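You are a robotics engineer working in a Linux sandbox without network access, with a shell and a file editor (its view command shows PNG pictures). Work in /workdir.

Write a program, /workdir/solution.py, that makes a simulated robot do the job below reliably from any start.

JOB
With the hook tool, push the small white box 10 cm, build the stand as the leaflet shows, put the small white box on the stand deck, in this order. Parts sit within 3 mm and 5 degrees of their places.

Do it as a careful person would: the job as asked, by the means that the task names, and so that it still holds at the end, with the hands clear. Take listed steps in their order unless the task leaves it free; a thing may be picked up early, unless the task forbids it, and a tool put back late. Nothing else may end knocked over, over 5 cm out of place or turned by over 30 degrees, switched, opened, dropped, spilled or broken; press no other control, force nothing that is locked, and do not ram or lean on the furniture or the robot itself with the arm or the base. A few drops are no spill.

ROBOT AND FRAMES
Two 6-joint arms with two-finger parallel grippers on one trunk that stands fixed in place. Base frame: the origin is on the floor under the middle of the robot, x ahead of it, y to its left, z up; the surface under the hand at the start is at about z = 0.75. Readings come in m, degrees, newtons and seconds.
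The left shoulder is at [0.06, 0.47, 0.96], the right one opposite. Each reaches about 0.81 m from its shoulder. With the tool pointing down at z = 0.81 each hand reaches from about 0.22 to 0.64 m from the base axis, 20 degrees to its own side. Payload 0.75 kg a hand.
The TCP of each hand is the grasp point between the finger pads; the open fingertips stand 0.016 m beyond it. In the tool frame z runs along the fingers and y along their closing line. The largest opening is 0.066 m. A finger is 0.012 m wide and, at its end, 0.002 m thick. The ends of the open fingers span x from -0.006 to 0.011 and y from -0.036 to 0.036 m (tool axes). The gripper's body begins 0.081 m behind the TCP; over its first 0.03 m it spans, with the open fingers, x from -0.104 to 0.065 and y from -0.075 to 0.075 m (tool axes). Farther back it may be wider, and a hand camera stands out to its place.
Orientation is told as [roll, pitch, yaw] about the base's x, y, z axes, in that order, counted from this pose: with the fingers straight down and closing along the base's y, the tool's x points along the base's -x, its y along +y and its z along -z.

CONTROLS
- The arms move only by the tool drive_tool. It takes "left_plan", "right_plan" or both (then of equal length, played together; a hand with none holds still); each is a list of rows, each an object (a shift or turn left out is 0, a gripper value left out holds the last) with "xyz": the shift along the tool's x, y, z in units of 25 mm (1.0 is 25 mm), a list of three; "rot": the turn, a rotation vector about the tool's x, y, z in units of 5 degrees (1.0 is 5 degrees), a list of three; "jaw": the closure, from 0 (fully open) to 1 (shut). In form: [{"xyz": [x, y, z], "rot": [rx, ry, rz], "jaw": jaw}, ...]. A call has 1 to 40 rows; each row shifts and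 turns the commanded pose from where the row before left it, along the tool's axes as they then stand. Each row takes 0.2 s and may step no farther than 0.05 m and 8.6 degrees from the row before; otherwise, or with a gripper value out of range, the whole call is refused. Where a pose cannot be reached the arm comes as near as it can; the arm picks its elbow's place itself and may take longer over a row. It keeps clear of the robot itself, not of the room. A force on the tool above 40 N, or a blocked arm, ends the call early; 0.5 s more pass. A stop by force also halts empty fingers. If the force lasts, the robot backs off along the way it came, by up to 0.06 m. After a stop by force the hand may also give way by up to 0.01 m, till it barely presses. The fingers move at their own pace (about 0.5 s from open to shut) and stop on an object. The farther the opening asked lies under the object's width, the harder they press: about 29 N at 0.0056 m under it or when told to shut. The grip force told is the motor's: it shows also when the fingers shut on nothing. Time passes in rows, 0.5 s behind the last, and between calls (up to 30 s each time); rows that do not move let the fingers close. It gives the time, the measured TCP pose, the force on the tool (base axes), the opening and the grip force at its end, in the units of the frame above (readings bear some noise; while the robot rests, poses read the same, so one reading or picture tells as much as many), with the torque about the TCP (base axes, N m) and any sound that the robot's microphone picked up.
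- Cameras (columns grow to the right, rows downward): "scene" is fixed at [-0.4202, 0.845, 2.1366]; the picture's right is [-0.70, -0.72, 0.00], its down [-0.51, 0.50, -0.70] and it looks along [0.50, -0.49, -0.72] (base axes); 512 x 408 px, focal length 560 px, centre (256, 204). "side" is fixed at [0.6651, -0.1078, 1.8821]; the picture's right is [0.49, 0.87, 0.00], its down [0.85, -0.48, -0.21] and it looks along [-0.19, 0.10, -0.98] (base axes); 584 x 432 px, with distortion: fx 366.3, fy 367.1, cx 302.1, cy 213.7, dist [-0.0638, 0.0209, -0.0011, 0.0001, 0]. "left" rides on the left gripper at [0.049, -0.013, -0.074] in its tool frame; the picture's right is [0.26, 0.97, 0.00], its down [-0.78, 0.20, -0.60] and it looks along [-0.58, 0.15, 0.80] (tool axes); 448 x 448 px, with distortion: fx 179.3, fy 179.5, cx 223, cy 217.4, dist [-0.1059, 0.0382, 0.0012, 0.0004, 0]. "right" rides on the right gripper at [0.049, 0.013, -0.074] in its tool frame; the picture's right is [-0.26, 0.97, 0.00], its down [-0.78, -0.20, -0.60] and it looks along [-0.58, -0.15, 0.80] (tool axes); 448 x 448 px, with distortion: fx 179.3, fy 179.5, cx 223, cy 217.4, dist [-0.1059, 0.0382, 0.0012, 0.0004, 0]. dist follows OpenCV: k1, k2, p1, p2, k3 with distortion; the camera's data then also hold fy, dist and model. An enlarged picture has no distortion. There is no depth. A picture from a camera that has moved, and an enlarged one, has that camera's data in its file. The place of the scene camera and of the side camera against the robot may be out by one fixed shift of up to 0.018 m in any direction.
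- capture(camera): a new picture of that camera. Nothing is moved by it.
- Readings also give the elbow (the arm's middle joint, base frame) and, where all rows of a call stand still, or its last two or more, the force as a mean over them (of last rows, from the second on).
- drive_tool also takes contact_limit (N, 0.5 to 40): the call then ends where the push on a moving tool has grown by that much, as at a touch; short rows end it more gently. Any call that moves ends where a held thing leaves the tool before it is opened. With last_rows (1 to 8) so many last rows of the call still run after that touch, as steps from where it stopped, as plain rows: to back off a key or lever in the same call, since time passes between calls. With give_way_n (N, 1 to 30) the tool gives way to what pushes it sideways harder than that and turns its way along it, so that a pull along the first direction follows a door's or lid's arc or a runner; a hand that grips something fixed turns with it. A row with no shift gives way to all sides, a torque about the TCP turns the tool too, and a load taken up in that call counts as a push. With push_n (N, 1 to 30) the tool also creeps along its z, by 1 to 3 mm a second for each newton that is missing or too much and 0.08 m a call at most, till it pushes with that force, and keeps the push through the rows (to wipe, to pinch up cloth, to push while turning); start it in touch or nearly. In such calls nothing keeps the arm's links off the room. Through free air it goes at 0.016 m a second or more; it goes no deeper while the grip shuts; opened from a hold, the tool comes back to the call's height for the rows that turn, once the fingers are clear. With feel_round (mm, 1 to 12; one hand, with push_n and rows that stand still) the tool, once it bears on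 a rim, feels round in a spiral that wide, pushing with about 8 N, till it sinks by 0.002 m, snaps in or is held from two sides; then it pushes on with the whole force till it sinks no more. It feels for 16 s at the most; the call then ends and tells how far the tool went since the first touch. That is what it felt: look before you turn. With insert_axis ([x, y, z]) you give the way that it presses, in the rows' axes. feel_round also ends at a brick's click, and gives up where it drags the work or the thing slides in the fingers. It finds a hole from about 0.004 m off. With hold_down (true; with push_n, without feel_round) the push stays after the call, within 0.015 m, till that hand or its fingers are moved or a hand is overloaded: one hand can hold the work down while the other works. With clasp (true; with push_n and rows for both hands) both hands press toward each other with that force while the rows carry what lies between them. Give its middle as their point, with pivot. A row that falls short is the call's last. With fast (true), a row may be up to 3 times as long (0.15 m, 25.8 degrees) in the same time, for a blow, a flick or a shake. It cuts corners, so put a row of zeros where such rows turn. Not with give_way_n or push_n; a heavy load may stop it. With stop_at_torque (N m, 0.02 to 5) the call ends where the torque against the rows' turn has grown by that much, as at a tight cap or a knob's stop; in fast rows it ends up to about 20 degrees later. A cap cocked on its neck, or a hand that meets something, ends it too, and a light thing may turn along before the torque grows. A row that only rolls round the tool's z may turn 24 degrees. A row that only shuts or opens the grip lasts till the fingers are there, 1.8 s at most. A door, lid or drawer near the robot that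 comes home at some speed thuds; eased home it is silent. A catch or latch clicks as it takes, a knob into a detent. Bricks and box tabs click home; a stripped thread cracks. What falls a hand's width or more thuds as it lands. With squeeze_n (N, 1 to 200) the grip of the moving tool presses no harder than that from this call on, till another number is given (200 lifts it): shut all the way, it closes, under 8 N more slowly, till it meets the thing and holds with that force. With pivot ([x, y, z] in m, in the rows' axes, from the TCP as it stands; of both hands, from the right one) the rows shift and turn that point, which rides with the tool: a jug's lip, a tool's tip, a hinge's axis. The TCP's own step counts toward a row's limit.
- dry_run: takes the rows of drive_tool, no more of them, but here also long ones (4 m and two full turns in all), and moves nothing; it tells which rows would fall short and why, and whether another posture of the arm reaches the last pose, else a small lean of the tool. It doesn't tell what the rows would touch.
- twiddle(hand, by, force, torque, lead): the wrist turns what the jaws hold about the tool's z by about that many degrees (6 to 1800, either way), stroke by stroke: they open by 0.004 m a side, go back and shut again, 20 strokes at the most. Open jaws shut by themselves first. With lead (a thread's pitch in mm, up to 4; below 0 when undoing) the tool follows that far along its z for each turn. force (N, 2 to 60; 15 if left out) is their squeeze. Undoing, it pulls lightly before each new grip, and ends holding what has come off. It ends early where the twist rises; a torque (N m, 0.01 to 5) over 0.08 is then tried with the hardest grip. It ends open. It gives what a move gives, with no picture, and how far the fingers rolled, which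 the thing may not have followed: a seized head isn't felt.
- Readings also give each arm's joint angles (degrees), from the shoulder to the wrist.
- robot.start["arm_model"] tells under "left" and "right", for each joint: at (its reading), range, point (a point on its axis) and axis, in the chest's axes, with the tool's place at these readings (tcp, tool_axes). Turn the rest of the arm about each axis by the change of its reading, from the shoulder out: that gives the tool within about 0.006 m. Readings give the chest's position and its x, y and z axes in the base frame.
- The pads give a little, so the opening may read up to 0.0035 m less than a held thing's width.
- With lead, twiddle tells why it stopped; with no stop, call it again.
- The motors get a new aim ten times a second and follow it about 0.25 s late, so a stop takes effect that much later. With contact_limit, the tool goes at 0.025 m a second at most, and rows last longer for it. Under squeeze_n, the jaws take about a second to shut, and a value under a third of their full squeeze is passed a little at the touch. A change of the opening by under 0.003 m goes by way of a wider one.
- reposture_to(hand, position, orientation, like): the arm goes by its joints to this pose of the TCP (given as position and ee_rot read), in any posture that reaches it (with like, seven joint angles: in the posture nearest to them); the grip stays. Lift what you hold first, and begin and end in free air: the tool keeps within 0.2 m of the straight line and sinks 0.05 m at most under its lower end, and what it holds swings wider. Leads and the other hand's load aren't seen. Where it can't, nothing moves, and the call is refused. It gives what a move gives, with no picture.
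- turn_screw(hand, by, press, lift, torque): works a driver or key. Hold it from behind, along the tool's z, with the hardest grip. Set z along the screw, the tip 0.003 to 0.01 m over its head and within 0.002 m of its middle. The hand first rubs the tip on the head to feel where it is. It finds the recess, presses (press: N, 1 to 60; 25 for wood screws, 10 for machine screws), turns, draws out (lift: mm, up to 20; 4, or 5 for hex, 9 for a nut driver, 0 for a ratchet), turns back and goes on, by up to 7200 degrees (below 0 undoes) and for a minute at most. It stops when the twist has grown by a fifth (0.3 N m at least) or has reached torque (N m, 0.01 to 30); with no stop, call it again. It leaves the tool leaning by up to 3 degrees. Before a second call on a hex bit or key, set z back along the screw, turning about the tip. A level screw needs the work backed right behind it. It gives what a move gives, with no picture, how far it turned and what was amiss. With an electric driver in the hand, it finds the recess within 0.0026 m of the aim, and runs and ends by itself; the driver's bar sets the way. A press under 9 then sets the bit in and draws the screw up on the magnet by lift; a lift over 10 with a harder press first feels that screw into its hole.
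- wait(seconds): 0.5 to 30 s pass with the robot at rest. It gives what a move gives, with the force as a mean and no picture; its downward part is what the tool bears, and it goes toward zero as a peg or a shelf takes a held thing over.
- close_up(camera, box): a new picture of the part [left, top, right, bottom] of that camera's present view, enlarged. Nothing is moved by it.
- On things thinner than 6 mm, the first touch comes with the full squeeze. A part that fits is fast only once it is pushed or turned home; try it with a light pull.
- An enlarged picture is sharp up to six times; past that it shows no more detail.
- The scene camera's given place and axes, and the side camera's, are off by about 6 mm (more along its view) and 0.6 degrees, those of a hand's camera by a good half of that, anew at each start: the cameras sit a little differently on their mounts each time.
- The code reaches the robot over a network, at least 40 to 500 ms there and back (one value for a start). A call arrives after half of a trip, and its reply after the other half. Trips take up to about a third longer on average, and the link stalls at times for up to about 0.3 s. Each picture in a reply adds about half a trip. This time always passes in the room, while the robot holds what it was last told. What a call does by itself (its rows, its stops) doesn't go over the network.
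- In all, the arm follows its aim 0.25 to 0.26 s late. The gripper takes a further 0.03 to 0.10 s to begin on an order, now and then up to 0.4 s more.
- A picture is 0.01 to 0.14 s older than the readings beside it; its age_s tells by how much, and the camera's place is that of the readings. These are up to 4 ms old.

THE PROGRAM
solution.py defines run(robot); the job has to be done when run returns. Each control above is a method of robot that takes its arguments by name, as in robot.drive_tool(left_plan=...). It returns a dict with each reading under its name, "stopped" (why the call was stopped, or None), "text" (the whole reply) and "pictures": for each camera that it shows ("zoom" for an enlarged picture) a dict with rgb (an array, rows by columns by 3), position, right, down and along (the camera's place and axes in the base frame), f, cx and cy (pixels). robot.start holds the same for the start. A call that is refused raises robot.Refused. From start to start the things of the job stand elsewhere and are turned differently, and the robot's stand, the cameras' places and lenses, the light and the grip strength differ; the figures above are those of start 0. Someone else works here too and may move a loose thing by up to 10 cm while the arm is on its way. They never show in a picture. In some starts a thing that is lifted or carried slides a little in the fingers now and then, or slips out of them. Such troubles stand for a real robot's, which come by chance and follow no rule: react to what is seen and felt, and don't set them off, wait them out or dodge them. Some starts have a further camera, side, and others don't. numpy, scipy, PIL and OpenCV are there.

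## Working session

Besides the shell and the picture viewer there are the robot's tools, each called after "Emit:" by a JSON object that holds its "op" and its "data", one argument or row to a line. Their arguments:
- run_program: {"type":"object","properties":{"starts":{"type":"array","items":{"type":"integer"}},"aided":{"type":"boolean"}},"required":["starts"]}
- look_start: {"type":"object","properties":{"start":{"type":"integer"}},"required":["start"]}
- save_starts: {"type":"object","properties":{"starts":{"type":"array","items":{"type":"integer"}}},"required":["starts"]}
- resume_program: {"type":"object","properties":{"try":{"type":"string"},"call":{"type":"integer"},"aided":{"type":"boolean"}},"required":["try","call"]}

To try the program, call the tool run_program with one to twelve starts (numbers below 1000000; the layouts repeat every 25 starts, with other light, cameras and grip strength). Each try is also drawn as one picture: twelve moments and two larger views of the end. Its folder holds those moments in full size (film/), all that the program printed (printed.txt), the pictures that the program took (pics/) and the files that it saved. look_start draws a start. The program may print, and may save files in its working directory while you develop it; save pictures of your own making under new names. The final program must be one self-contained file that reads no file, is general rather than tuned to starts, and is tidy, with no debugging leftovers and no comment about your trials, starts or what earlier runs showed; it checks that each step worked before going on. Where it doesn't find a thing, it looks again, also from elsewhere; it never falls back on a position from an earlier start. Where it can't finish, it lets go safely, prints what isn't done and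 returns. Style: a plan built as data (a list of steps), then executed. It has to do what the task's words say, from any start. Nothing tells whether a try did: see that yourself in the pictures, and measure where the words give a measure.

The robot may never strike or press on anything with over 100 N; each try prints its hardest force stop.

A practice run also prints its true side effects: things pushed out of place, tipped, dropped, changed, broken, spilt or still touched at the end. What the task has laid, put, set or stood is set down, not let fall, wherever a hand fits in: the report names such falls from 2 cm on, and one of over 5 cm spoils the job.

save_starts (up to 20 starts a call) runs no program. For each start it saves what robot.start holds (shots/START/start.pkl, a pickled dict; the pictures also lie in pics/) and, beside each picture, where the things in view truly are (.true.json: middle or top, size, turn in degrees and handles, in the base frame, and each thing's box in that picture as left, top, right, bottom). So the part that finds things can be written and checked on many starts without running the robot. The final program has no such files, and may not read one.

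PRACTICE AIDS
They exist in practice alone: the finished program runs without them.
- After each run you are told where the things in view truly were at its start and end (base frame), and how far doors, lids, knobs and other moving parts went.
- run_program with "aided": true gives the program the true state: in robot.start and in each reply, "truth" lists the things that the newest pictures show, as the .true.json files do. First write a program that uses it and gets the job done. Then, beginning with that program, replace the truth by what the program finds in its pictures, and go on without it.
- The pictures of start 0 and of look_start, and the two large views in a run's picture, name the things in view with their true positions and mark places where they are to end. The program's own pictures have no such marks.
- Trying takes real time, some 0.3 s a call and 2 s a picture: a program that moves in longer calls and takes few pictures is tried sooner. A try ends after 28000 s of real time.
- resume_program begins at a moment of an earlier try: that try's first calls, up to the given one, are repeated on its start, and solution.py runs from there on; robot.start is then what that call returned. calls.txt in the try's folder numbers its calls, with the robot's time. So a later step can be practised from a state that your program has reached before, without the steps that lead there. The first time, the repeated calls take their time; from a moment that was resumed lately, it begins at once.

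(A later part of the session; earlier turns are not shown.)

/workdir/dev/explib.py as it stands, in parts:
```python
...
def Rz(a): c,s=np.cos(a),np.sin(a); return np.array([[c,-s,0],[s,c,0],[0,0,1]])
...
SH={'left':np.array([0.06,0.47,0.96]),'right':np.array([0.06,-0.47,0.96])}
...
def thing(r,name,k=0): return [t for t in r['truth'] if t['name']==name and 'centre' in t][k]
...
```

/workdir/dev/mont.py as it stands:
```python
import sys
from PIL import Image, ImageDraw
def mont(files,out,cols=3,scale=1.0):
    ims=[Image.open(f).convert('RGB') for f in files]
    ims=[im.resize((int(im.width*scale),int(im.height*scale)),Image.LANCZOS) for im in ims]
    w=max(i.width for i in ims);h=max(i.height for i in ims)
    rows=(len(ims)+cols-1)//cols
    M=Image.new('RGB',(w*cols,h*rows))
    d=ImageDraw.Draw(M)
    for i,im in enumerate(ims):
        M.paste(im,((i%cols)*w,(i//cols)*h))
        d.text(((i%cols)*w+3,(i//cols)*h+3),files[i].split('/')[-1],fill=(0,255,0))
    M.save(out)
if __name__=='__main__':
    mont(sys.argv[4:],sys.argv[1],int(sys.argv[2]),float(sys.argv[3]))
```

Emit:
{"op": "run_program", "data": {
  "starts": [13,24,22,18],
  "aided": true
}}

```text
start 13: the program ran to its end; ended at 216 s after 144 calls; force stops 1, the hardest at 40 N; side effects: none; picture: runs/005_start13/film.png
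truly, at the start (base frame, m): hook tool middle [0.722, 0.256, 0.771], turned -84.0 degrees; small white box middle [0.73, 0.286, 0.784], turned -72.0 degrees; stand base middle [0.414, -0.014, 0.764], turned -5.0 degrees; stand deck middle [0.506, -0.271, 0.777], turned -134.0 degrees; stand leg middle [0.415, 0.485, 0.794], turned -91.0 degrees; stand leg middle [0.413, 0.381, 0.794], turned -91.0 degrees; stand leg middle [0.305, 0.487, 0.794], turned -91.0 degrees; stand leg middle [0.303, 0.383, 0.794], turned -91.0 degrees; red marker post middle [0.292, -0.249, 0.787], turned -93.0 degrees; green marker post middle [0.363, -0.263, 0.78], turned 42.0 degrees; blue marker post middle [0.275, -0.443, 0.77], turned 51.0 degrees; stand deck top [0.502, -0.268, 0.769], turned -134.0 degrees; deck tray middle [0.364, -0.313, 0.758], turned -93.0 degrees; leg tray middle [0.359, 0.434, 0.76], turned -91.0 degrees
truly, at the end (base frame, m): hook tool middle [0.722, 0.256, 0.771], turned -84.0 degrees; small white box middle [0.73, 0.286, 0.784], turned -72.0 degrees; stand base middle [0.414, -0.014, 0.764], turned -5.0 degrees; stand deck middle [0.506, -0.271, 0.777], turned -134.0 degrees; stand leg middle [0.415, 0.485, 0.794], turned -91.0 degrees; stand leg middle [0.413, 0.381, 0.794], turned -91.0 degrees; stand leg middle [0.305, 0.487, 0.794], turned -91.0 degrees; stand leg middle [0.303, 0.383, 0.794], turned -91.0 degrees; red marker post middle [0.292, -0.249, 0.787], turned -93.0 degrees; green marker post middle [0.363, -0.263, 0.78], turned 42.0 degrees; blue marker post middle [0.275, -0.443, 0.77], turned 51.0 degrees; stand deck top [0.502, -0.268, 0.769], turned -134.0 degrees; deck tray middle [0.364, -0.313, 0.758], turned -93.0 degrees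; leg tray middle [0.359, 0.434, 0.76], turned -91.0 degrees
truly, parts that move: table scale tare button slides from 0 (shut) to 2 (open) mm: -0 at the start, -0 to -0 on the way, -0 at the end
81 left t 113.4 at [0.2447 0.0646 0.7887] err [ -25.3  -55.4 -111.3] [-48.1   5.1  24.8] F [4.1, -6.5, -12.1] w 0.0659 0.0 
83 left t 116.0 at [0.2446 0.0647 0.7889] err [ -25.4  -55.3 -111.1] [-48.1   4.9  24.9] F [3.9, -4.0, -10.6] w 0.0402 0.0 
85 left t 118.6 at [0.243  0.0648 0.789 ] err [ -27.   -55.2 -111. ] [-48.    5.3  24.4] F [0.4, -7.3, -9.2] w 0.0172 0.0 
87 left t 121.3 at [0.243  0.0653 0.7889] err [ -27.   -54.7 -111.1] [-47.9   5.3  24.5] F [1.9, -7.2, -9.3] w 0.0 20.4 
135 right t 202.9 at [ 0.2706 -0.1197  0.8922] err [ 0.6  0.3 -7.8] [-0.8  0.7  0.5] F [7.3, 13.4, -4.5] w 0.0659 0.2 
137 right t 205.5 at [ 0.2693 -0.1205  0.892 ] err [-0.7 -0.5 -8. ] [-0.8  0.8 -0.1] F [8.0, 15.9, -3.3] w 0.0402 0.0 
139 right t 208.2 at [ 0.2691 -0.1207  0.8922] err [-0.9 -0.7 -7.8] [-0.8  0.8 -0.1] F [4.9, 8.5, -5.3] w 0.016 0.0 
141 right t 210.9 at [ 0.269  -0.1208  0.8925] err [-1.  -0.8 -7.5] [-0.8  0.7 -0.1] F [5.7, 10.3, -3.0] w 0.0 20.4

start 24: the program ran to its end; ended at 185 s after 144 calls; force stops 1, the hardest at 40 N; side effects: none; picture: runs/005_start24/film.png
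truly, at the start (base frame, m): hook tool middle [0.653, 0.161, 0.771], turned -89.0 degrees; small white box middle [0.717, 0.246, 0.784], turned -71.0 degrees; stand base middle [0.394, -0.002, 0.764], turned 63.0 degrees; stand deck middle [0.516, -0.407, 0.776], turned 119.0 degrees; stand leg middle [0.442, 0.381, 0.794], turned -95.0 degrees; stand leg middle [0.433, 0.277, 0.794], turned -95.0 degrees; stand leg middle [0.332, 0.39, 0.794], turned -95.0 degrees; stand leg middle [0.323, 0.286, 0.794], turned -95.0 degrees; red marker post middle [0.288, -0.373, 0.787], turned -91.0 degrees; green marker post middle [0.358, -0.255, 0.776], turned 156.0 degrees; blue marker post middle [0.282, -0.261, 0.77], turned -80.0 degrees; stand deck top [0.518, -0.405, 0.767], turned 119.0 degrees; leg tray middle [0.382, 0.333, 0.76], turned -95.0 degrees
truly, at the end (base frame, m): hook tool middle [0.653, 0.161, 0.771], turned -89.0 degrees; small white box middle [0.717, 0.246, 0.784], turned -71.0 degrees; stand base middle [0.394, -0.002, 0.764], turned 63.0 degrees; stand deck middle [0.516, -0.407, 0.776], turned 119.0 degrees; stand leg middle [0.442, 0.381, 0.794], turned -95.0 degrees; stand leg middle [0.433, 0.277, 0.794], turned -95.0 degrees; stand leg middle [0.332, 0.39, 0.794], turned -95.0 degrees; stand leg middle [0.323, 0.286, 0.794], turned -95.0 degrees; red marker post middle [0.288, -0.373, 0.787], turned -91.0 degrees; green marker post middle [0.358, -0.255, 0.776], turned 156.0 degrees; blue marker post middle [0.282, -0.261, 0.77], turned -80.0 degrees; stand deck top [0.518, -0.405, 0.767], turned 119.0 degrees; leg tray middle [0.382, 0.333, 0.76], turned -95.0 degrees; deck tray middle [0.362, -0.434, 0.758], turned -91.0 degrees
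truly, parts that move: table scale tare button slides from 0 (shut) to 2 (open) mm: -0 at the start, -0 to -0 on the way, -0 at the end
81 left t 97.0 at [0.2413 0.1049 0.7951] err [ -28.7  -15.1 -104.9] [-48.7  10.2  23.7] F [10.5, -9.6, -12.6] w 0.066 0.0 
83 left t 99.2 at [0.2411 0.1048 0.796 ] err [ -28.9  -15.2 -104. ] [-49.   10.2  23.4] F [9.5, -10.9, -10.4] w 0.04 0.1 
85 left t 101.5 at [0.2421 0.1054 0.7963] err [ -27.9  -14.6 -103.7] [-49.1   9.9  23.8] F [10.0, -8.2, -12.9] w 0.017 0.0 
87 left t 103.7 at [0.2412 0.106  0.7961] err [ -28.8  -14.  -103.9] [-48.8  10.1  23.3] F [5.8, -4.5, -11.8] w 0.0 25.8 
135 right t 174.4 at [ 0.2697 -0.1199  0.8904] err [-0.3  0.1 -9.6] [-0.7  0.6  0.2] F [6.2, 11.2, -5.4] w 0.066 0.1 
137 right t 176.6 at [ 0.2695 -0.1201  0.8908] err [-0.5 -0.1 -9.2] [-0.7  0.6 -0.2] F [5.1, 9.7, -4.8] w 0.04 0.1 
139 right t 178.8 at [ 0.2692 -0.1202  0.891 ] err [-0.8 -0.2 -9. ] [-0.7  0.7 -0.3] F [5.0, 9.1, -5.2] w 0.016 0.0 
141 right t 181.0 at [ 0.2696 -0.1205  0.8913] err [-0.4 -0.5 -8.7] [-0.8  0.4 -0.2] F [5.1, 8.9, -4.2] w 0.0 24.7

start 22: the program ran to its end; ended at 155 s after 144 calls; force stops 2, the hardest at 40 N; side effects: none; picture: runs/005_start22/film.png
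truly, at the start (base frame, m): hook tool middle [0.669, 0.286, 0.771], turned -90.0 degrees; small white box middle [0.724, 0.303, 0.784], turned -114.0 degrees; stand base middle [0.419, 0.03, 0.764], turned -11.0 degrees; stand deck middle [0.514, -0.224, 0.773], turned -65.0 degrees; stand leg middle [0.43, 0.431, 0.794], turned -104.0 degrees; stand leg middle [0.405, 0.33, 0.794], turned -104.0 degrees; stand leg middle [0.324, 0.457, 0.794], turned -104.0 degrees; stand leg middle [0.298, 0.356, 0.794], turned -104.0 degrees; red marker post middle [0.288, -0.334, 0.787], turned -76.0 degrees; green marker post middle [0.34, -0.429, 0.78], turned 18.0 degrees; blue marker post middle [0.317, -0.187, 0.77], turned -83.0 degrees; stand deck top [0.509, -0.226, 0.766], turned -65.0 degrees; leg tray middle [0.364, 0.393, 0.76], turned -104.0 degrees; deck tray middle [0.376, -0.374, 0.758], turned -76.0 degrees; table scale tare button middle [0.444, 0.62, 0.769], slid to -0.0 (shut 0.0, open 0.002)
truly, at the end (base frame, m): hook tool middle [0.669, 0.286, 0.771], turned -90.0 degrees; small white box middle [0.724, 0.303, 0.784], turned -114.0 degrees; stand base middle [0.42, 0.037, 0.764], turned -6.0 degrees; stand deck middle [0.514, -0.224, 0.773], turned -65.0 degrees; stand leg middle [0.43, 0.431, 0.794], turned -104.0 degrees; stand leg middle [0.405, 0.33, 0.794], turned -104.0 degrees; stand leg middle [0.324, 0.457, 0.794], turned -104.0 degrees; stand leg middle [0.298, 0.356, 0.794], turned -104.0 degrees; red marker post middle [0.288, -0.334, 0.787], turned -76.0 degrees; green marker post middle [0.34, -0.429, 0.78], turned 18.0 degrees; blue marker post middle [0.317, -0.187, 0.77], turned -83.0 degrees; stand deck top [0.509, -0.226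, 0.766], turned -65.0 degrees; deck tray middle [0.376, -0.374, 0.758], turned -76.0 degrees; leg tray middle [0.364, 0.393, 0.76], turned -104.0 degrees; table scale tare button middle [0.444, 0.62, 0.769], slid to -0.0 (shut 0.0, open 0.002)
truly, parts that move: table scale tare button slides from 0 (shut) to 2 (open) mm: -0 at the start, -0 to -0 on the way, -0 at the end
81 left t 88.7 at [0.316  0.0773 0.873 ] err [ 46.  -42.7 -27. ] [ 6.7  4.5 -0.1] F [7.6, -12.1, -4.4] w 0.066 0.0 
83 left t 90.6 at [0.316  0.0775 0.8733] err [ 46.  -42.5 -26.7] [ 6.8  4.5 -0.1] F [7.1, -10.7, -3.0] w 0.04 0.0 
85 left t 92.4 at [0.3157 0.0776 0.8737] err [ 45.7 -42.4 -26.3] [ 6.8  4.5 -0.2] F [6.8, -11.6, -3.5] w 0.0169 0.0 
87 left t 94.3 at [0.3156 0.0778 0.874 ] err [ 45.6 -42.2 -26. ] [ 6.8  4.4 -0.2] F [6.7, -11.6, -3.5] w 0.0 25.3 
135 right t 148.1 at [ 0.2663 -0.0631  0.7857] err [  -3.7   56.9 -114.3] [ 40.7   5.  -21.9] F [11.7, 5.6, 0.2] w 0.065 0.1 
137 right t 150.0 at [ 0.2556 -0.0607  0.784 ] err [ -14.4   59.3 -116. ] [ 40.4   6.  -21.8] F [2.7, 5.2, 0.7] w 0.04 0.1 
139 right t 151.9 at [ 0.2545 -0.0611  0.7832] err [ -15.5   58.9 -116.8] [ 40.2   6.2 -21.5] F [1.0, 1.6, 1.2] w 0.0169 0.0 
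141 right t 153.7 at [ 0.2546 -0.0618  0.7827] err [ -15.4   58.2 -117.3] [ 40.1   6.2 -21.8] F [1.6, 1.9, 1.7] w 0.0 25.7

start 18: the program ran to its end; ended at 203 s after 144 calls; force stops 2, the hardest at 40 N; side effects: none; picture: runs/005_start18/film.png
truly, at the start (base frame, m): hook tool middle [0.671, 0.284, 0.771], turned -84.0 degrees; small white box middle [0.684, 0.392, 0.784], turned -126.0 degrees; stand base middle [0.407, 0.044, 0.764], turned 120.0 degrees; stand deck middle [0.462, -0.328, 0.782], turned 107.0 degrees; stand leg middle [0.424, 0.48, 0.794], turned -97.0 degrees; stand leg middle [0.411, 0.377, 0.794], turned -97.0 degrees; stand leg middle [0.315, 0.494, 0.794], turned -97.0 degrees; stand leg middle [0.301, 0.391, 0.794], turned -97.0 degrees; red marker post middle [0.296, -0.283, 0.787], turned -90.0 degrees; green marker post middle [0.384, -0.15, 0.776], turned -149.0 degrees; blue marker post middle [0.301, -0.424, 0.774], turned -112.0 degrees; stand deck top [0.465, -0.327, 0.774], turned 107.0 degrees; deck tray middle [0.372, -0.342, 0.758], turned -90.0 degrees; leg tray middle [0.363, 0.435, 0.76], turned -97.0 degrees
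truly, at the end (base frame, m): hook tool middle [0.671, 0.284, 0.771], turned -84.0 degrees; small white box middle [0.684, 0.392, 0.784], turned -126.0 degrees; stand base middle [0.403, 0.042, 0.764], turned 116.0 degrees; stand deck middle [0.462, -0.328, 0.782], turned 107.0 degrees; stand leg middle [0.424, 0.48, 0.794], turned -97.0 degrees; stand leg middle [0.411, 0.377, 0.794], turned -97.0 degrees; stand leg middle [0.315, 0.494, 0.794], turned -97.0 degrees; stand leg middle [0.301, 0.391, 0.794], turned -97.0 degrees; red marker post middle [0.296, -0.283, 0.787], turned -90.0 degrees; green marker post middle [0.384, -0.15, 0.776], turned -149.0 degrees; blue marker post middle [0.301, -0.424, 0.774], turned -112.0 degrees; stand deck top [0.465, -0.327, 0.774], turned 107.0 degrees; deck tray middle [0.372, -0.342, 0.758], turned -90.0 degrees; leg tray middle [0.363, 0.435, 0.76], turned -97.0 degrees; box stand leaflet middle [0.709, -0.232, 0.883], turned -91.0 degrees
truly, parts that move: table scale tare button slides from 0 (shut) to 2 (open) mm: -0 at the start, -0 to -0 on the way, -0 at the end
81 left t 111.5 at [0.2473 0.117  0.827 ] err [-22.7  -3.  -73. ] [-47.8  13.2  34.1] F [17.1, -7.0, -11.0] w 0.0655 0.0 
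83 left t 114.0 at [0.2394 0.1145 0.827 ] err [-30.6  -5.5 -73. ] [-47.9  14.7  34.9] F [5.8, -6.5, -3.8] w 0.0392 0.0 
85 left t 116.6 at [0.2377 0.1145 0.8267] err [-32.3  -5.5 -73.3] [-47.8  14.6  35.2] F [6.0, -3.8, -5.5] w 0.0163 0.1 
87 left t 119.1 at [0.2359 0.1149 0.826 ] err [-34.1  -5.1 -74. ] [-47.5  14.9  34.6] F [1.9, -3.3, -4.9] w 0.0 20.6 
135 right t 190.5 at [ 0.3373 -0.059   0.7822] err [  67.3   61.  -117.8] [-16.6 -56.3  53.3] F [3.9, 12.3, 0.8] w 0.0659 0.0 
137 right t 193.1 at [ 0.3366 -0.0633  0.7799] err [  66.6   56.7 -120.1] [-17.2 -55.7  53.1] F [0.6, 4.6, 2.6] w 0.0396 0.1 
139 right t 195.6 at [ 0.3364 -0.0642  0.7788] err [  66.4   55.8 -121.2] [-17.4 -55.5  53.3] F [0.4, 3.0, 1.6] w 0.0166 0.0 
141 right t 198.2 at [ 0.3365 -0.0654  0.778 ] err [  66.5   54.6 -122. ] [-17.6 -55.3  53.3] F [1.1, 2.7, 2.8] w 0.0 22.2
```

```bash
cd /workdir; ls runs; d=$(ls -d runs/* | tail -1); python3 dev/mont.py /tmp/a.png 6 0.62 $(ls $d/pics/*.png | grep -v 000_ | awk 'NR<=3 || NR%4==0 || (NR>=40&&NR<=44) || NR>65')
```

```text
003_start3
004_start3
005_start13
005_start18
005_start22
005_start24
```

View /tmp/a.png

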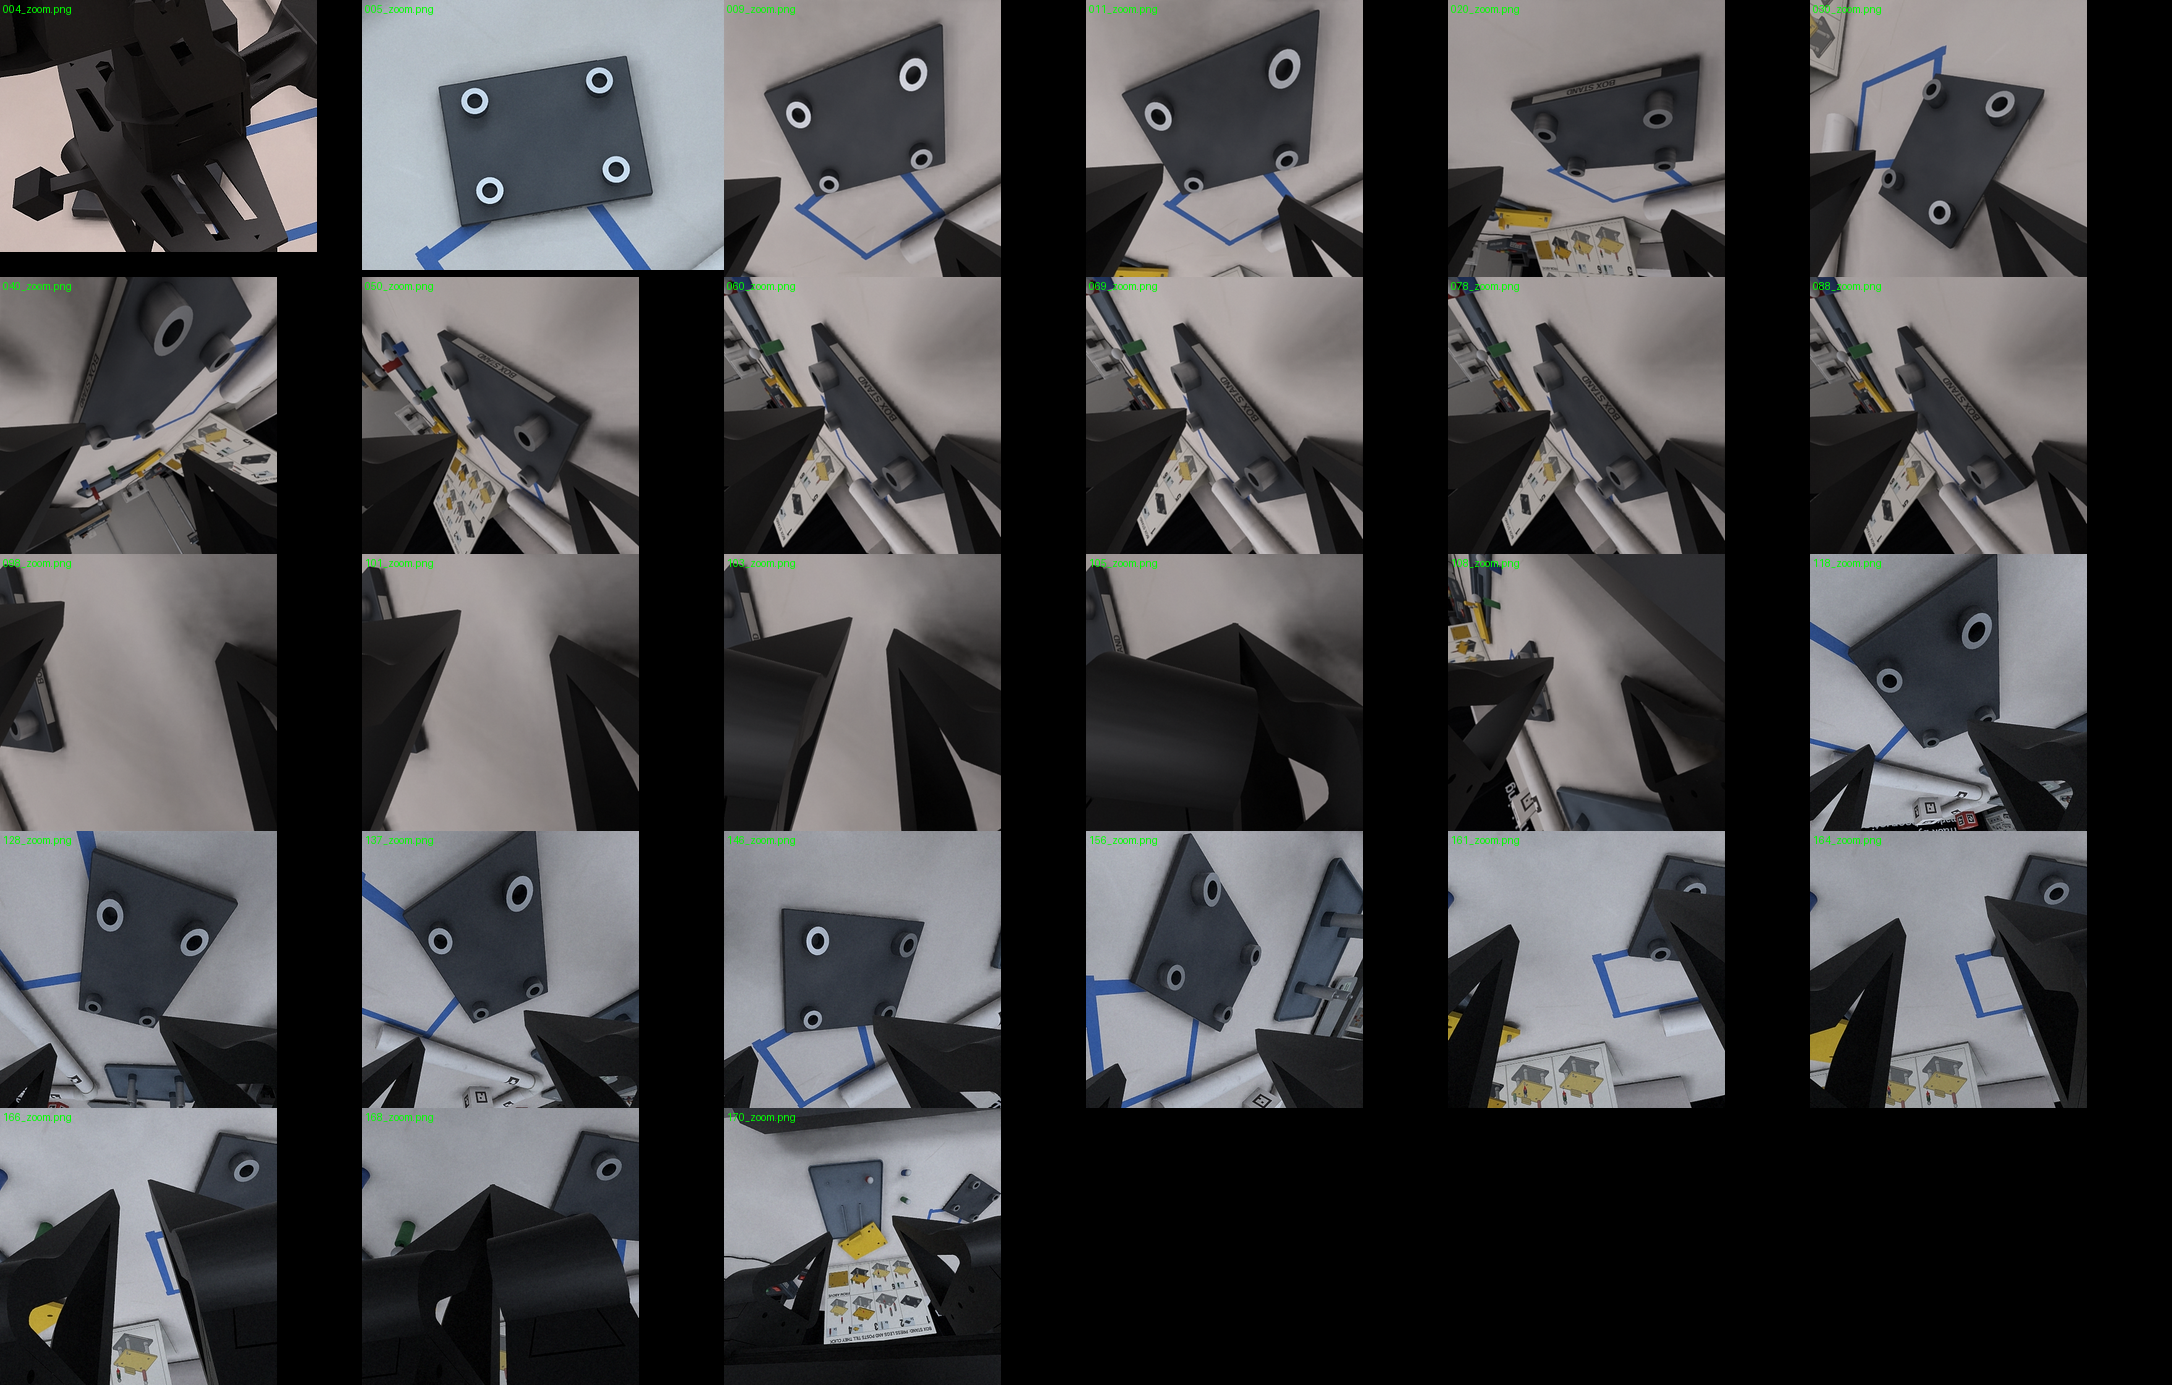

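```bash
cd /workdir; python3 - <<'E'
import sys; sys.path.insert(0,'/workdir/dev')
from explib import *
import glob
keys=set()
for d in sorted(glob.glob('runs/005_*')):
    L=pickle.load(open(d+'/log.pkl','rb'))
    print(d,'real',L[-1]['t']-L[0]['t'])
    for i,e in enumerate(L):
        r=e['r']
        for k in r:
            if k not in keys and 'times;' not in k and k not in L[0]['r']: keys.add(k); print('  NEWKEY',e['n'],k,':',r[k])
        if r['stopped']:
            h='left' if 'left_plan' in e['kw'] else 'right'
            print(' ',e['n'],h,r['stopped'],len(e['kw'][h+'_plan']),r[h+'_position'],r[h+'_joint angles'],r[h+'_ft_force'],'prev',L[i-2]['r'][h+'_joint angles'])
E
```

```text
runs/005_start13 real 192.80177783966064
  NEWKEY 1 left joints allow a turn about the tool's z of : [170.0, -170.0]
  NEWKEY 2 right joints allow a turn about the tool's z of : [170.0, -170.0]
  NEWKEY 6 left_mean force : [-12.38, 19.02, -5.05]
  NEWKEY 6 right_mean force : [9.34, 2.56, 2.92]
  NEWKEY 10 left hand out of reach, approached as far as the arm can : row 2 (row 2: the arm is stretched; short by 0.006 m and 3.0 degrees)
  NEWKEY 46 stops so far : 1, the hardest at 40 N
  NEWKEY 46 stopped in row 4 (left hand) : the force on the tool passed its limit at 40 N (the readings are from after the stop); the commanded pose is now the measured one
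  46 left stopped in row 4 (left hand): the force on the tool passed its limit at 40 N (the readings are from after the stop); the commanded pose is now the measured one 10 [0.3685, 0.0424, 0.7929] [49.7, 36.2, 0.0, 116.7, 156.6, 31.7, -108.1] [8.1, -6.5, -5.0] prev [55.0, 30.8, 0.0, 120.3, 175.4, 20.5, -131.3]
runs/005_start18 real 189.7852075099945
  NEWKEY 46 stopped in row 5 (left hand) : the force on the tool passed its limit at 40 N (the readings are from after the stop); the commanded pose is now the measured one
  46 left stopped in row 5 (left hand): the force on the tool passed its limit at 40 N (the readings are from after the stop); the commanded pose is now the measured one 10 [0.3642, 0.1069, 0.7954] [41.8, 31.7, 0.0, 127.4, 146.9, 38.9, -105.1] [4.8, -1.4, -2.8] prev [52.1, 21.5, 0.0, 132.7, 175.7, 21.1, -138.3]
  NEWKEY 96 right hand out of reach, approached as far as the arm can : row 1 (row 1: the arm is stretched; short by 0.004 m and 2.0 degrees)
  NEWKEY 132 stopped in row 8 (right hand) : the force on the tool passed its limit at 40 N (the readings are from after the stop); the commanded pose is now the measured one
  132 right stopped in row 8 (right hand): the force on the tool passed its limit at 40 N (the readings are from after the stop); the commanded pose is now the measured one 10 [0.3642, 0.0409, 0.7989] [69.9, 45.5, 0.0, 93.2, -105.1, 34.9, 62.0] [4.8, 15.0, -4.3] prev [55.1, 28.9, 0.0, 106.4, -49.7, 4.4, 22.1]
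runs/005_start22 real 141.58983421325684
  NEWKEY 130 stopped in row 7 (right hand) : the force on the tool passed its limit at 40 N (the readings are from after the stop); the commanded pose is now the measured one
  130 right stopped in row 7 (right hand): the force on the tool passed its limit at 40 N (the readings are from after the stop); the commanded pose is now the measured one 16 [0.4334, -0.0275, 0.7858] [41.1, 44.2, 0.0, 100.4, -56.0, -32.0, 84.1] [1.0, 1.4, 2.0] prev [52.1, 37.8, 0.0, 97.8, -9.3, 1.7, 19.4]
  NEWKEY 132 stopped in row 4 (right hand) : the force on the tool passed its limit at 40 N (the readings are from after the stop); the commanded pose is now the measured one
  132 right stopped in row 4 (right hand): the force on the tool passed its limit at 40 N (the readings are from after the stop); the commanded pose is now the measured one 10 [0.4425, -0.0136, 0.7874] [44.0, 43.8, 0.0, 95.8, -61.8, -21.0, 87.5] [4.6, 8.1, -0.9] prev [41.1, 44.2, 0.0, 100.4, -56.0, -32.0, 84.1]
runs/005_start24 real 163.79906702041626
  46 left stopped in row 5 (left hand): the force on the tool passed its limit at 40 N (the readings are from after the stop); the commanded pose is now the measured one 10 [0.3501, 0.0727, 0.7947] [45.7, 33.7, 0.0, 123.5, 145.7, 38.1, -104.0] [-2.0, 5.2, 1.4] prev [55.9, 23.5, 0.0, 128.7, 174.8, 20.2, -137.5]
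```

```bash
cd /workdir; cat > dev/v0.py <<'E'
import numpy as np, cv2
from scipy.spatial.transform import Rotation as Rot
def pose(p=(0,0,0),R=None):
    T=np.eye(4); T[:3,3]=p
    if R is not None: T[:3,:3]=R
    return T
def inv(T): return pose(-T[:3,:3].T@T[:3,3],T[:3,:3].T)
def apply(T,P): return np.asarray(P)@T[:3,:3].T+T[:3,3]
def twist(v): return pose(v[:3],Rot.from_rotvec(v[3:]).as_matrix())
def untwist(T): return np.r_[T[:3,3],Rot.from_matrix(T[:3,:3]).as_rotvec()]
def unit(v): return v/np.maximum(np.linalg.norm(v,axis=-1,keepdims=True),1e-12)
LIGHT=(1/3,1/3,1/3,1); DARK=(-1/3,-1/3,-1/3,1); ANY=(1/3,1/3,1/3,0); YELLOW=(.6,.4,-1,1)
def edges(P,T,O,c):
    P=np.atleast_2d(P); return np.hstack([P]+[np.broadcast_to(np.array(a,float),(len(P),len(np.atleast_2d(a)[0]))) for a in (T,O,c)])
def line(a,b,out,c,step=0.003):
    a,b=np.array(a,float),np.array(b,float); n=max(2,int(np.linalg.norm(b-a)/step))
    return edges(a+np.outer((np.arange(n)+.5)/n,b-a),unit(b-a),out,c)
def circle(c0,r,c,n=24):
    a=np.arange(n)*2*np.pi/n; O=np.c_[np.cos(a),np.sin(a),0*a]
    return edges(c0+r*O,np.c_[-O[:,1],O[:,0],0*a],O,c)
class Block:
    def __init__(s,lo,hi,c=None,inner=None): s.lo,s.hi,s.c,s.inner=np.array(lo,float),np.array(hi,float),c,inner
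    def outline(s,eye):
        out=[]
        for k in range(3):
            i,j=(k+1)%3,(k+2)%3
            for si in(-1,1):
                for sj in(-1,1):
                    a=s.lo.copy(); a[i]=(s.hi if si>0 else s.lo)[i]; a[j]=(s.hi if sj>0 else s.lo)[j]
                    seen=int((eye[i]-a[i])*si>0)+int((eye[j]-a[j])*sj>0)
                    c=(None,s.c,s.inner)[seen]
                    if c:
                        b=a.copy(); b[k]=s.hi[k]; o=np.zeros(3); o[i],o[j]=si,sj
                        out.append(line(a,b,o,c))
        return out
    def hides(s,P,D):
        t0,t1=(s.lo+2e-4-P)/D,(s.hi-2e-4-P)/D
        return np.maximum(np.minimum(t0,t1).max(1),0)<np.minimum(np.maximum(t0,t1).min(1),1)
class Rod:
    def __init__(s,xy,z0,z1,r,side=None,top=None,foot=None): s.xy,s.z0,s.z1,s.r,s.side,s.top,s.foot=np.array(xy,float),z0,z1,r,side,top,foot
    def outline(s,eye):
        out=[circle(np.r_[s.xy,z],s.r,c) for z,c in((s.z1,s.top),(s.z0,s.foot)) if c]
        v=eye[:2]-s.xy; d=np.linalg.norm(v)
        if s.side and d>1.5*s.r:
            for a in np.arctan2(v[1],v[0])+np.array([-1,1])*np.arccos(s.r/d):
                o=np.array([np.cos(a),np.sin(a)]); p=s.xy+s.r*o
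                out.append(line([*p,s.z0],[*p,s.z1],[*o,0],s.side,0.0015))
        return out
    def hides(s,P,D):
        Q=P[:,:2]-s.xy; a=(D[:,:2]**2).sum(1); m=-(Q*D[:,:2]).sum(1)/a
        h=np.sqrt(np.maximum(m*m-((Q*Q).sum(1)-(s.r-2e-4)**2)/a,0))
        t0,t1=(s.z0-P[:,2])/D[:,2],(s.z1-P[:,2])/D[:,2]
        return np.maximum(np.maximum(m-h,np.minimum(t0,t1)),1e-3)<np.minimum(np.minimum(m+h,np.maximum(t0,t1)),1)
def outline(shape,eye):
    E=np.vstack([e for s in shape for e in s.outline(eye)])
    D=eye-E[:,:3]+1e-12
    return E[~np.any([s.hides(E[:,:3],D) for s in shape],0)]
class Pic:
    def __init__(s,d,T=None):
        s.rgb=d['rgb']; s.img=cv2.GaussianBlur(d['rgb'].astype(np.float32),(0,0),0.7); s.f=d['f']; s.c=np.array([d['cx'],d['cy']])-0.5
        s.T=pose(d['position'],Rot.from_matrix(np.array([d['right'],d['down'],d['along']]).T).as_matrix()) if T is None else T
        s.mask=None
    def px(s,Pc): return Pc[...,:2]/np.maximum(Pc[...,2:],1e-3)*s.f+s.c
    def match(s,E,M,reach):
        """M: model->camera."""
        P=apply(M,E[:,:3]); uv=s.px(P)
        t=unit(s.px(apply(M,E[:,:3]+1e-4*E[:,3:6]))-uv); n=np.c_[t[:,1],-t[:,0]]
        n*=np.sign(((s.px(apply(M,E[:,:3]+1e-4*E[:,6:9]))-uv)*n).sum(1))[:,None]
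        k=np.arange(-int(reach)-3,int(reach)+4)
        prof=0
        for w in(-1.5,0,1.5):
            g=(uv[:,None]+k[None,:,None]*n[:,None]+w*t[:,None]).astype(np.float32)
            prof=prof+cv2.remap(s.img,g[...,0],g[...,1],cv2.INTER_LINEAR,borderMode=cv2.BORDER_REPLICATE)/3
        lg=np.log(prof+12); dl=lg[:,:-2]-lg[:,2:]
        resp=np.where(E[:,12:13]>0,(dl*E[:,None,9:12]).sum(2),np.linalg.norm(dl,axis=2)/1.7)
        kk=k[1:-1]
        peak=(resp[:,1:-1]>=resp[:,:-2])&(resp[:,1:-1]>=resp[:,2:])
        sc=(peak*np.minimum(resp[:,1:-1],0.25+0.2*resp[:,1:-1])*np.exp(-0.5*(kk[1:-1]/reach)**2))[:,1:-1]
        j=sc.argmax(1)+2; i=np.arange(len(E))
        lin=np.linalg.norm(prof[:,:-2]-prof[:,2:],axis=2)*(resp>0)
        win=j[:,None]+np.arange(-2,3); wv=lin[i[:,None],win]**2+1e-9
        off=(wv*kk[win]).sum(1)/wv.sum(1)
        H,W=s.img.shape[:2]
        vis=(P[:,2]>0.01)&(uv>2).all(1)&(uv<[W-3,H-3]).all(1)
        if s.mask is not None: vis&=~s.mask[np.clip(uv[:,1],0,H-1).astype(int),np.clip(uv[:,0],0,W-1).astype(int)]
        wt=vis*(sc.max(1)>0)*np.clip((resp[i,j]-0.03)/0.08,0,1)
        return uv+off[:,None]*n,n,wt,vis
def fit(pic,shape,M,sig,reaches=(20,14,10,6,4,3,2)):
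    M0=M; x=np.zeros(6); sig=np.array(sig,float)
    for reach in reaches:
        E=outline(shape,inv(M)[:3,3]); q,n,w,vis=pic.match(E,M,reach)
        f=lambda x:((pic.px(apply(M0@twist(x*sig),E[:,:3]))-q)*n).sum(1)
        for it in range(4):
            r=f(x); J=np.array([(f(x+d*1e-4)-r)/1e-4 for d in np.eye(6)]).T
            c=reach/(1.5+it); ww=w/(1+(r/c)**2)**2/(c*c*4)
            x=x-np.linalg.solve(J.T@(J*ww[:,None])+np.eye(6),J.T@(ww*r)+x)
        M=M0@twist(x*sig)
    r=f(x); good=(w>0.3)&(abs(r)<1)
    return M,good.sum()/max(vis.sum(),1),(E,q,n,w,r,good)
def draw(pic,shape,M,im=None,col=(0,255,0),z=2):
    if im is None: im=cv2.resize(pic.rgb[...,::-1],None,fx=z,fy=z,interpolation=cv2.INTER_CUBIC)
    E=outline(shape,inv(M)[:3,3])
    for u in pic.px(apply(M,E[:,:3])): cv2.circle(im,tuple(np.clip(((u+.5)*z-.5)*16,-1e6,1e6).astype(int)),16,col,-1,cv2.LINE_AA,4)
    return im
E
cat > dev/runlog.py <<'E'
import pickle,glob,json,cv2,numpy as np
def load(d):
    L=pickle.load(open(d+'/log.pkl','rb'))
    files=sorted([f for f in glob.glob(d+'/pics/*.png') if '/000_' not in f],key=lambda f:int(f.split('/')[-1].split('_')[0]))
    last={}; out=[]; k=0
    for e in L:
        last.update(e['r'])
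        if e['name'] in('capture','close_up'):
            p=dict(list(e['r']['pictures'].values())[0]); p['rgb']=cv2.imread(files[k])[...,::-1].copy(); p['file']=files[k]; k+=1
            out.append(dict(n=e['n'],cam=e['kw']['camera'],kw=e['kw'],pic=p,r=dict(last),cmd=e.get('cmd')))
    return L,out
E
cat > dev/cal1.py <<'E'
import sys; sys.path.insert(0,'/workdir/dev')
from explib import *; from v0 import *; from runlog import *
np.set_printoptions(precision=2,suppress=True,linewidth=220,formatter={'float':lambda v:'%6.2f'%v})
def base(a=.053,b=.037,ro=.0113,ri=.006,t=.012):
    s=[Block((-.08,-.06,0),(.08,.06,t),DARK)]
    for x in(-a,a):
        for y in(-b,b): s+=[Rod((x,y),t,.028,ro,top=LIGHT),Rod((x,y),.028,.028,ri,top=DARK)]
    return s
if __name__=='__main__':
  res=[]; ims=[]
  for d in sorted(glob.glob('runs/005_*')):
    L,P=load(d); t=thing(L[0]['r'],'stand base'); B=pose([*t['centre'][:2],.75],Rz(np.radians(t['yaw'])))
    for e in P:
        if e['cam'] not in SH or e['kw']['box'] in([124,130,324,330],[0,0,448,448]): continue
        tt=[u for u in e['r']['truth'] if u['name']=='stand base']
        if not tt or tt[0]['centre']!=t['centre']: continue
        pic=Pic(e['pic']); best=None
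        for rx in(0,-.06,.06):
            for ry in(0,-.06,.06):
                o=fit(pic,base(),twist(np.array([0,0,0,rx,ry,0]))@inv(pic.T)@B,[.02]*3+[.05]*3,(40,30,20,14,10,6,4,3,2))
                if best is None or o[1]>best[1]: best=o
                if best[1]>.7: break
            if best[1]>.7: break
        e['M'],e['q'],e['B'],e['run']=best[0],best[1],B,d; res.append(e)
    print(d,np.array([e['q'] for e in res if e['run']==d]))
  pickle.dump(res,open('/tmp/cal1.pkl','wb'))
  ims=[draw(Pic(e['pic']),base(),e['M']) for e in res[1:200:41]][:4]
  cv2.imwrite('/tmp/a.png',np.vstack([np.hstack(ims[:2]),np.hstack(ims[2:4])]))
E
time python3 dev/cal1.py
```

```text
runs/005_start13 [  0.72   0.71   0.71   0.62   0.71   0.71   0.71   0.63   0.67   0.60   0.69   0.60   0.58   0.42   0.65   0.68   0.69   0.41   0.45   0.56   0.61   0.61   0.61   0.62   0.61   0.62   0.62   0.63   0.63   0.63   0.62
   0.61   0.62   0.62   0.68   0.62   0.60   0.68   0.73   0.73   0.68   0.70   0.69   0.68   0.65   0.61   0.67   0.62   0.61   0.58   0.69   0.70   0.64   0.70   0.76   0.64   0.70   0.61]
runs/005_start18 [  0.74   0.67   0.71   0.70   0.66   0.61   0.63   0.65   0.59   0.62   0.67   0.63   0.66   0.58   0.54   0.62   0.65   0.58   0.57   0.36]
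runs/005_start22 [  0.75   0.66   0.69   0.65   0.62   0.63   0.76   0.70   0.69   0.63   0.69   0.74   0.65   0.65   0.66   0.67   0.72   0.72   0.60   0.69   0.73   0.74   0.73   0.73   0.70   0.71   0.70   0.71   0.72   0.72   0.70
   0.72   0.71   0.72   0.73   0.75   0.72   0.60   0.67   0.72   0.69   0.69   0.68   0.70   0.64   0.57   0.65   0.66   0.64   0.53   0.56   0.64   0.52   0.64]
runs/005_start24 [  0.62   0.70   0.73   0.67   0.69   0.67   0.67   0.71   0.51   0.64   0.63   0.36   0.45   0.51   0.59   0.61   0.68   0.59   0.67   0.66   0.69   0.69   0.70   0.71   0.70   0.69   0.68   0.70   0.69   0.67   0.66
   0.69   0.68   0.68   0.64   0.73   0.71   0.80   0.72   0.72   0.70   0.66   0.64   0.71   0.72   0.74   0.66   0.75   0.75   0.70   0.75   0.74   0.74   0.64   0.62   0.63   0.61   0.74]
real	1m9.799s
user	1m9.134s
sys	0m0.592s
```

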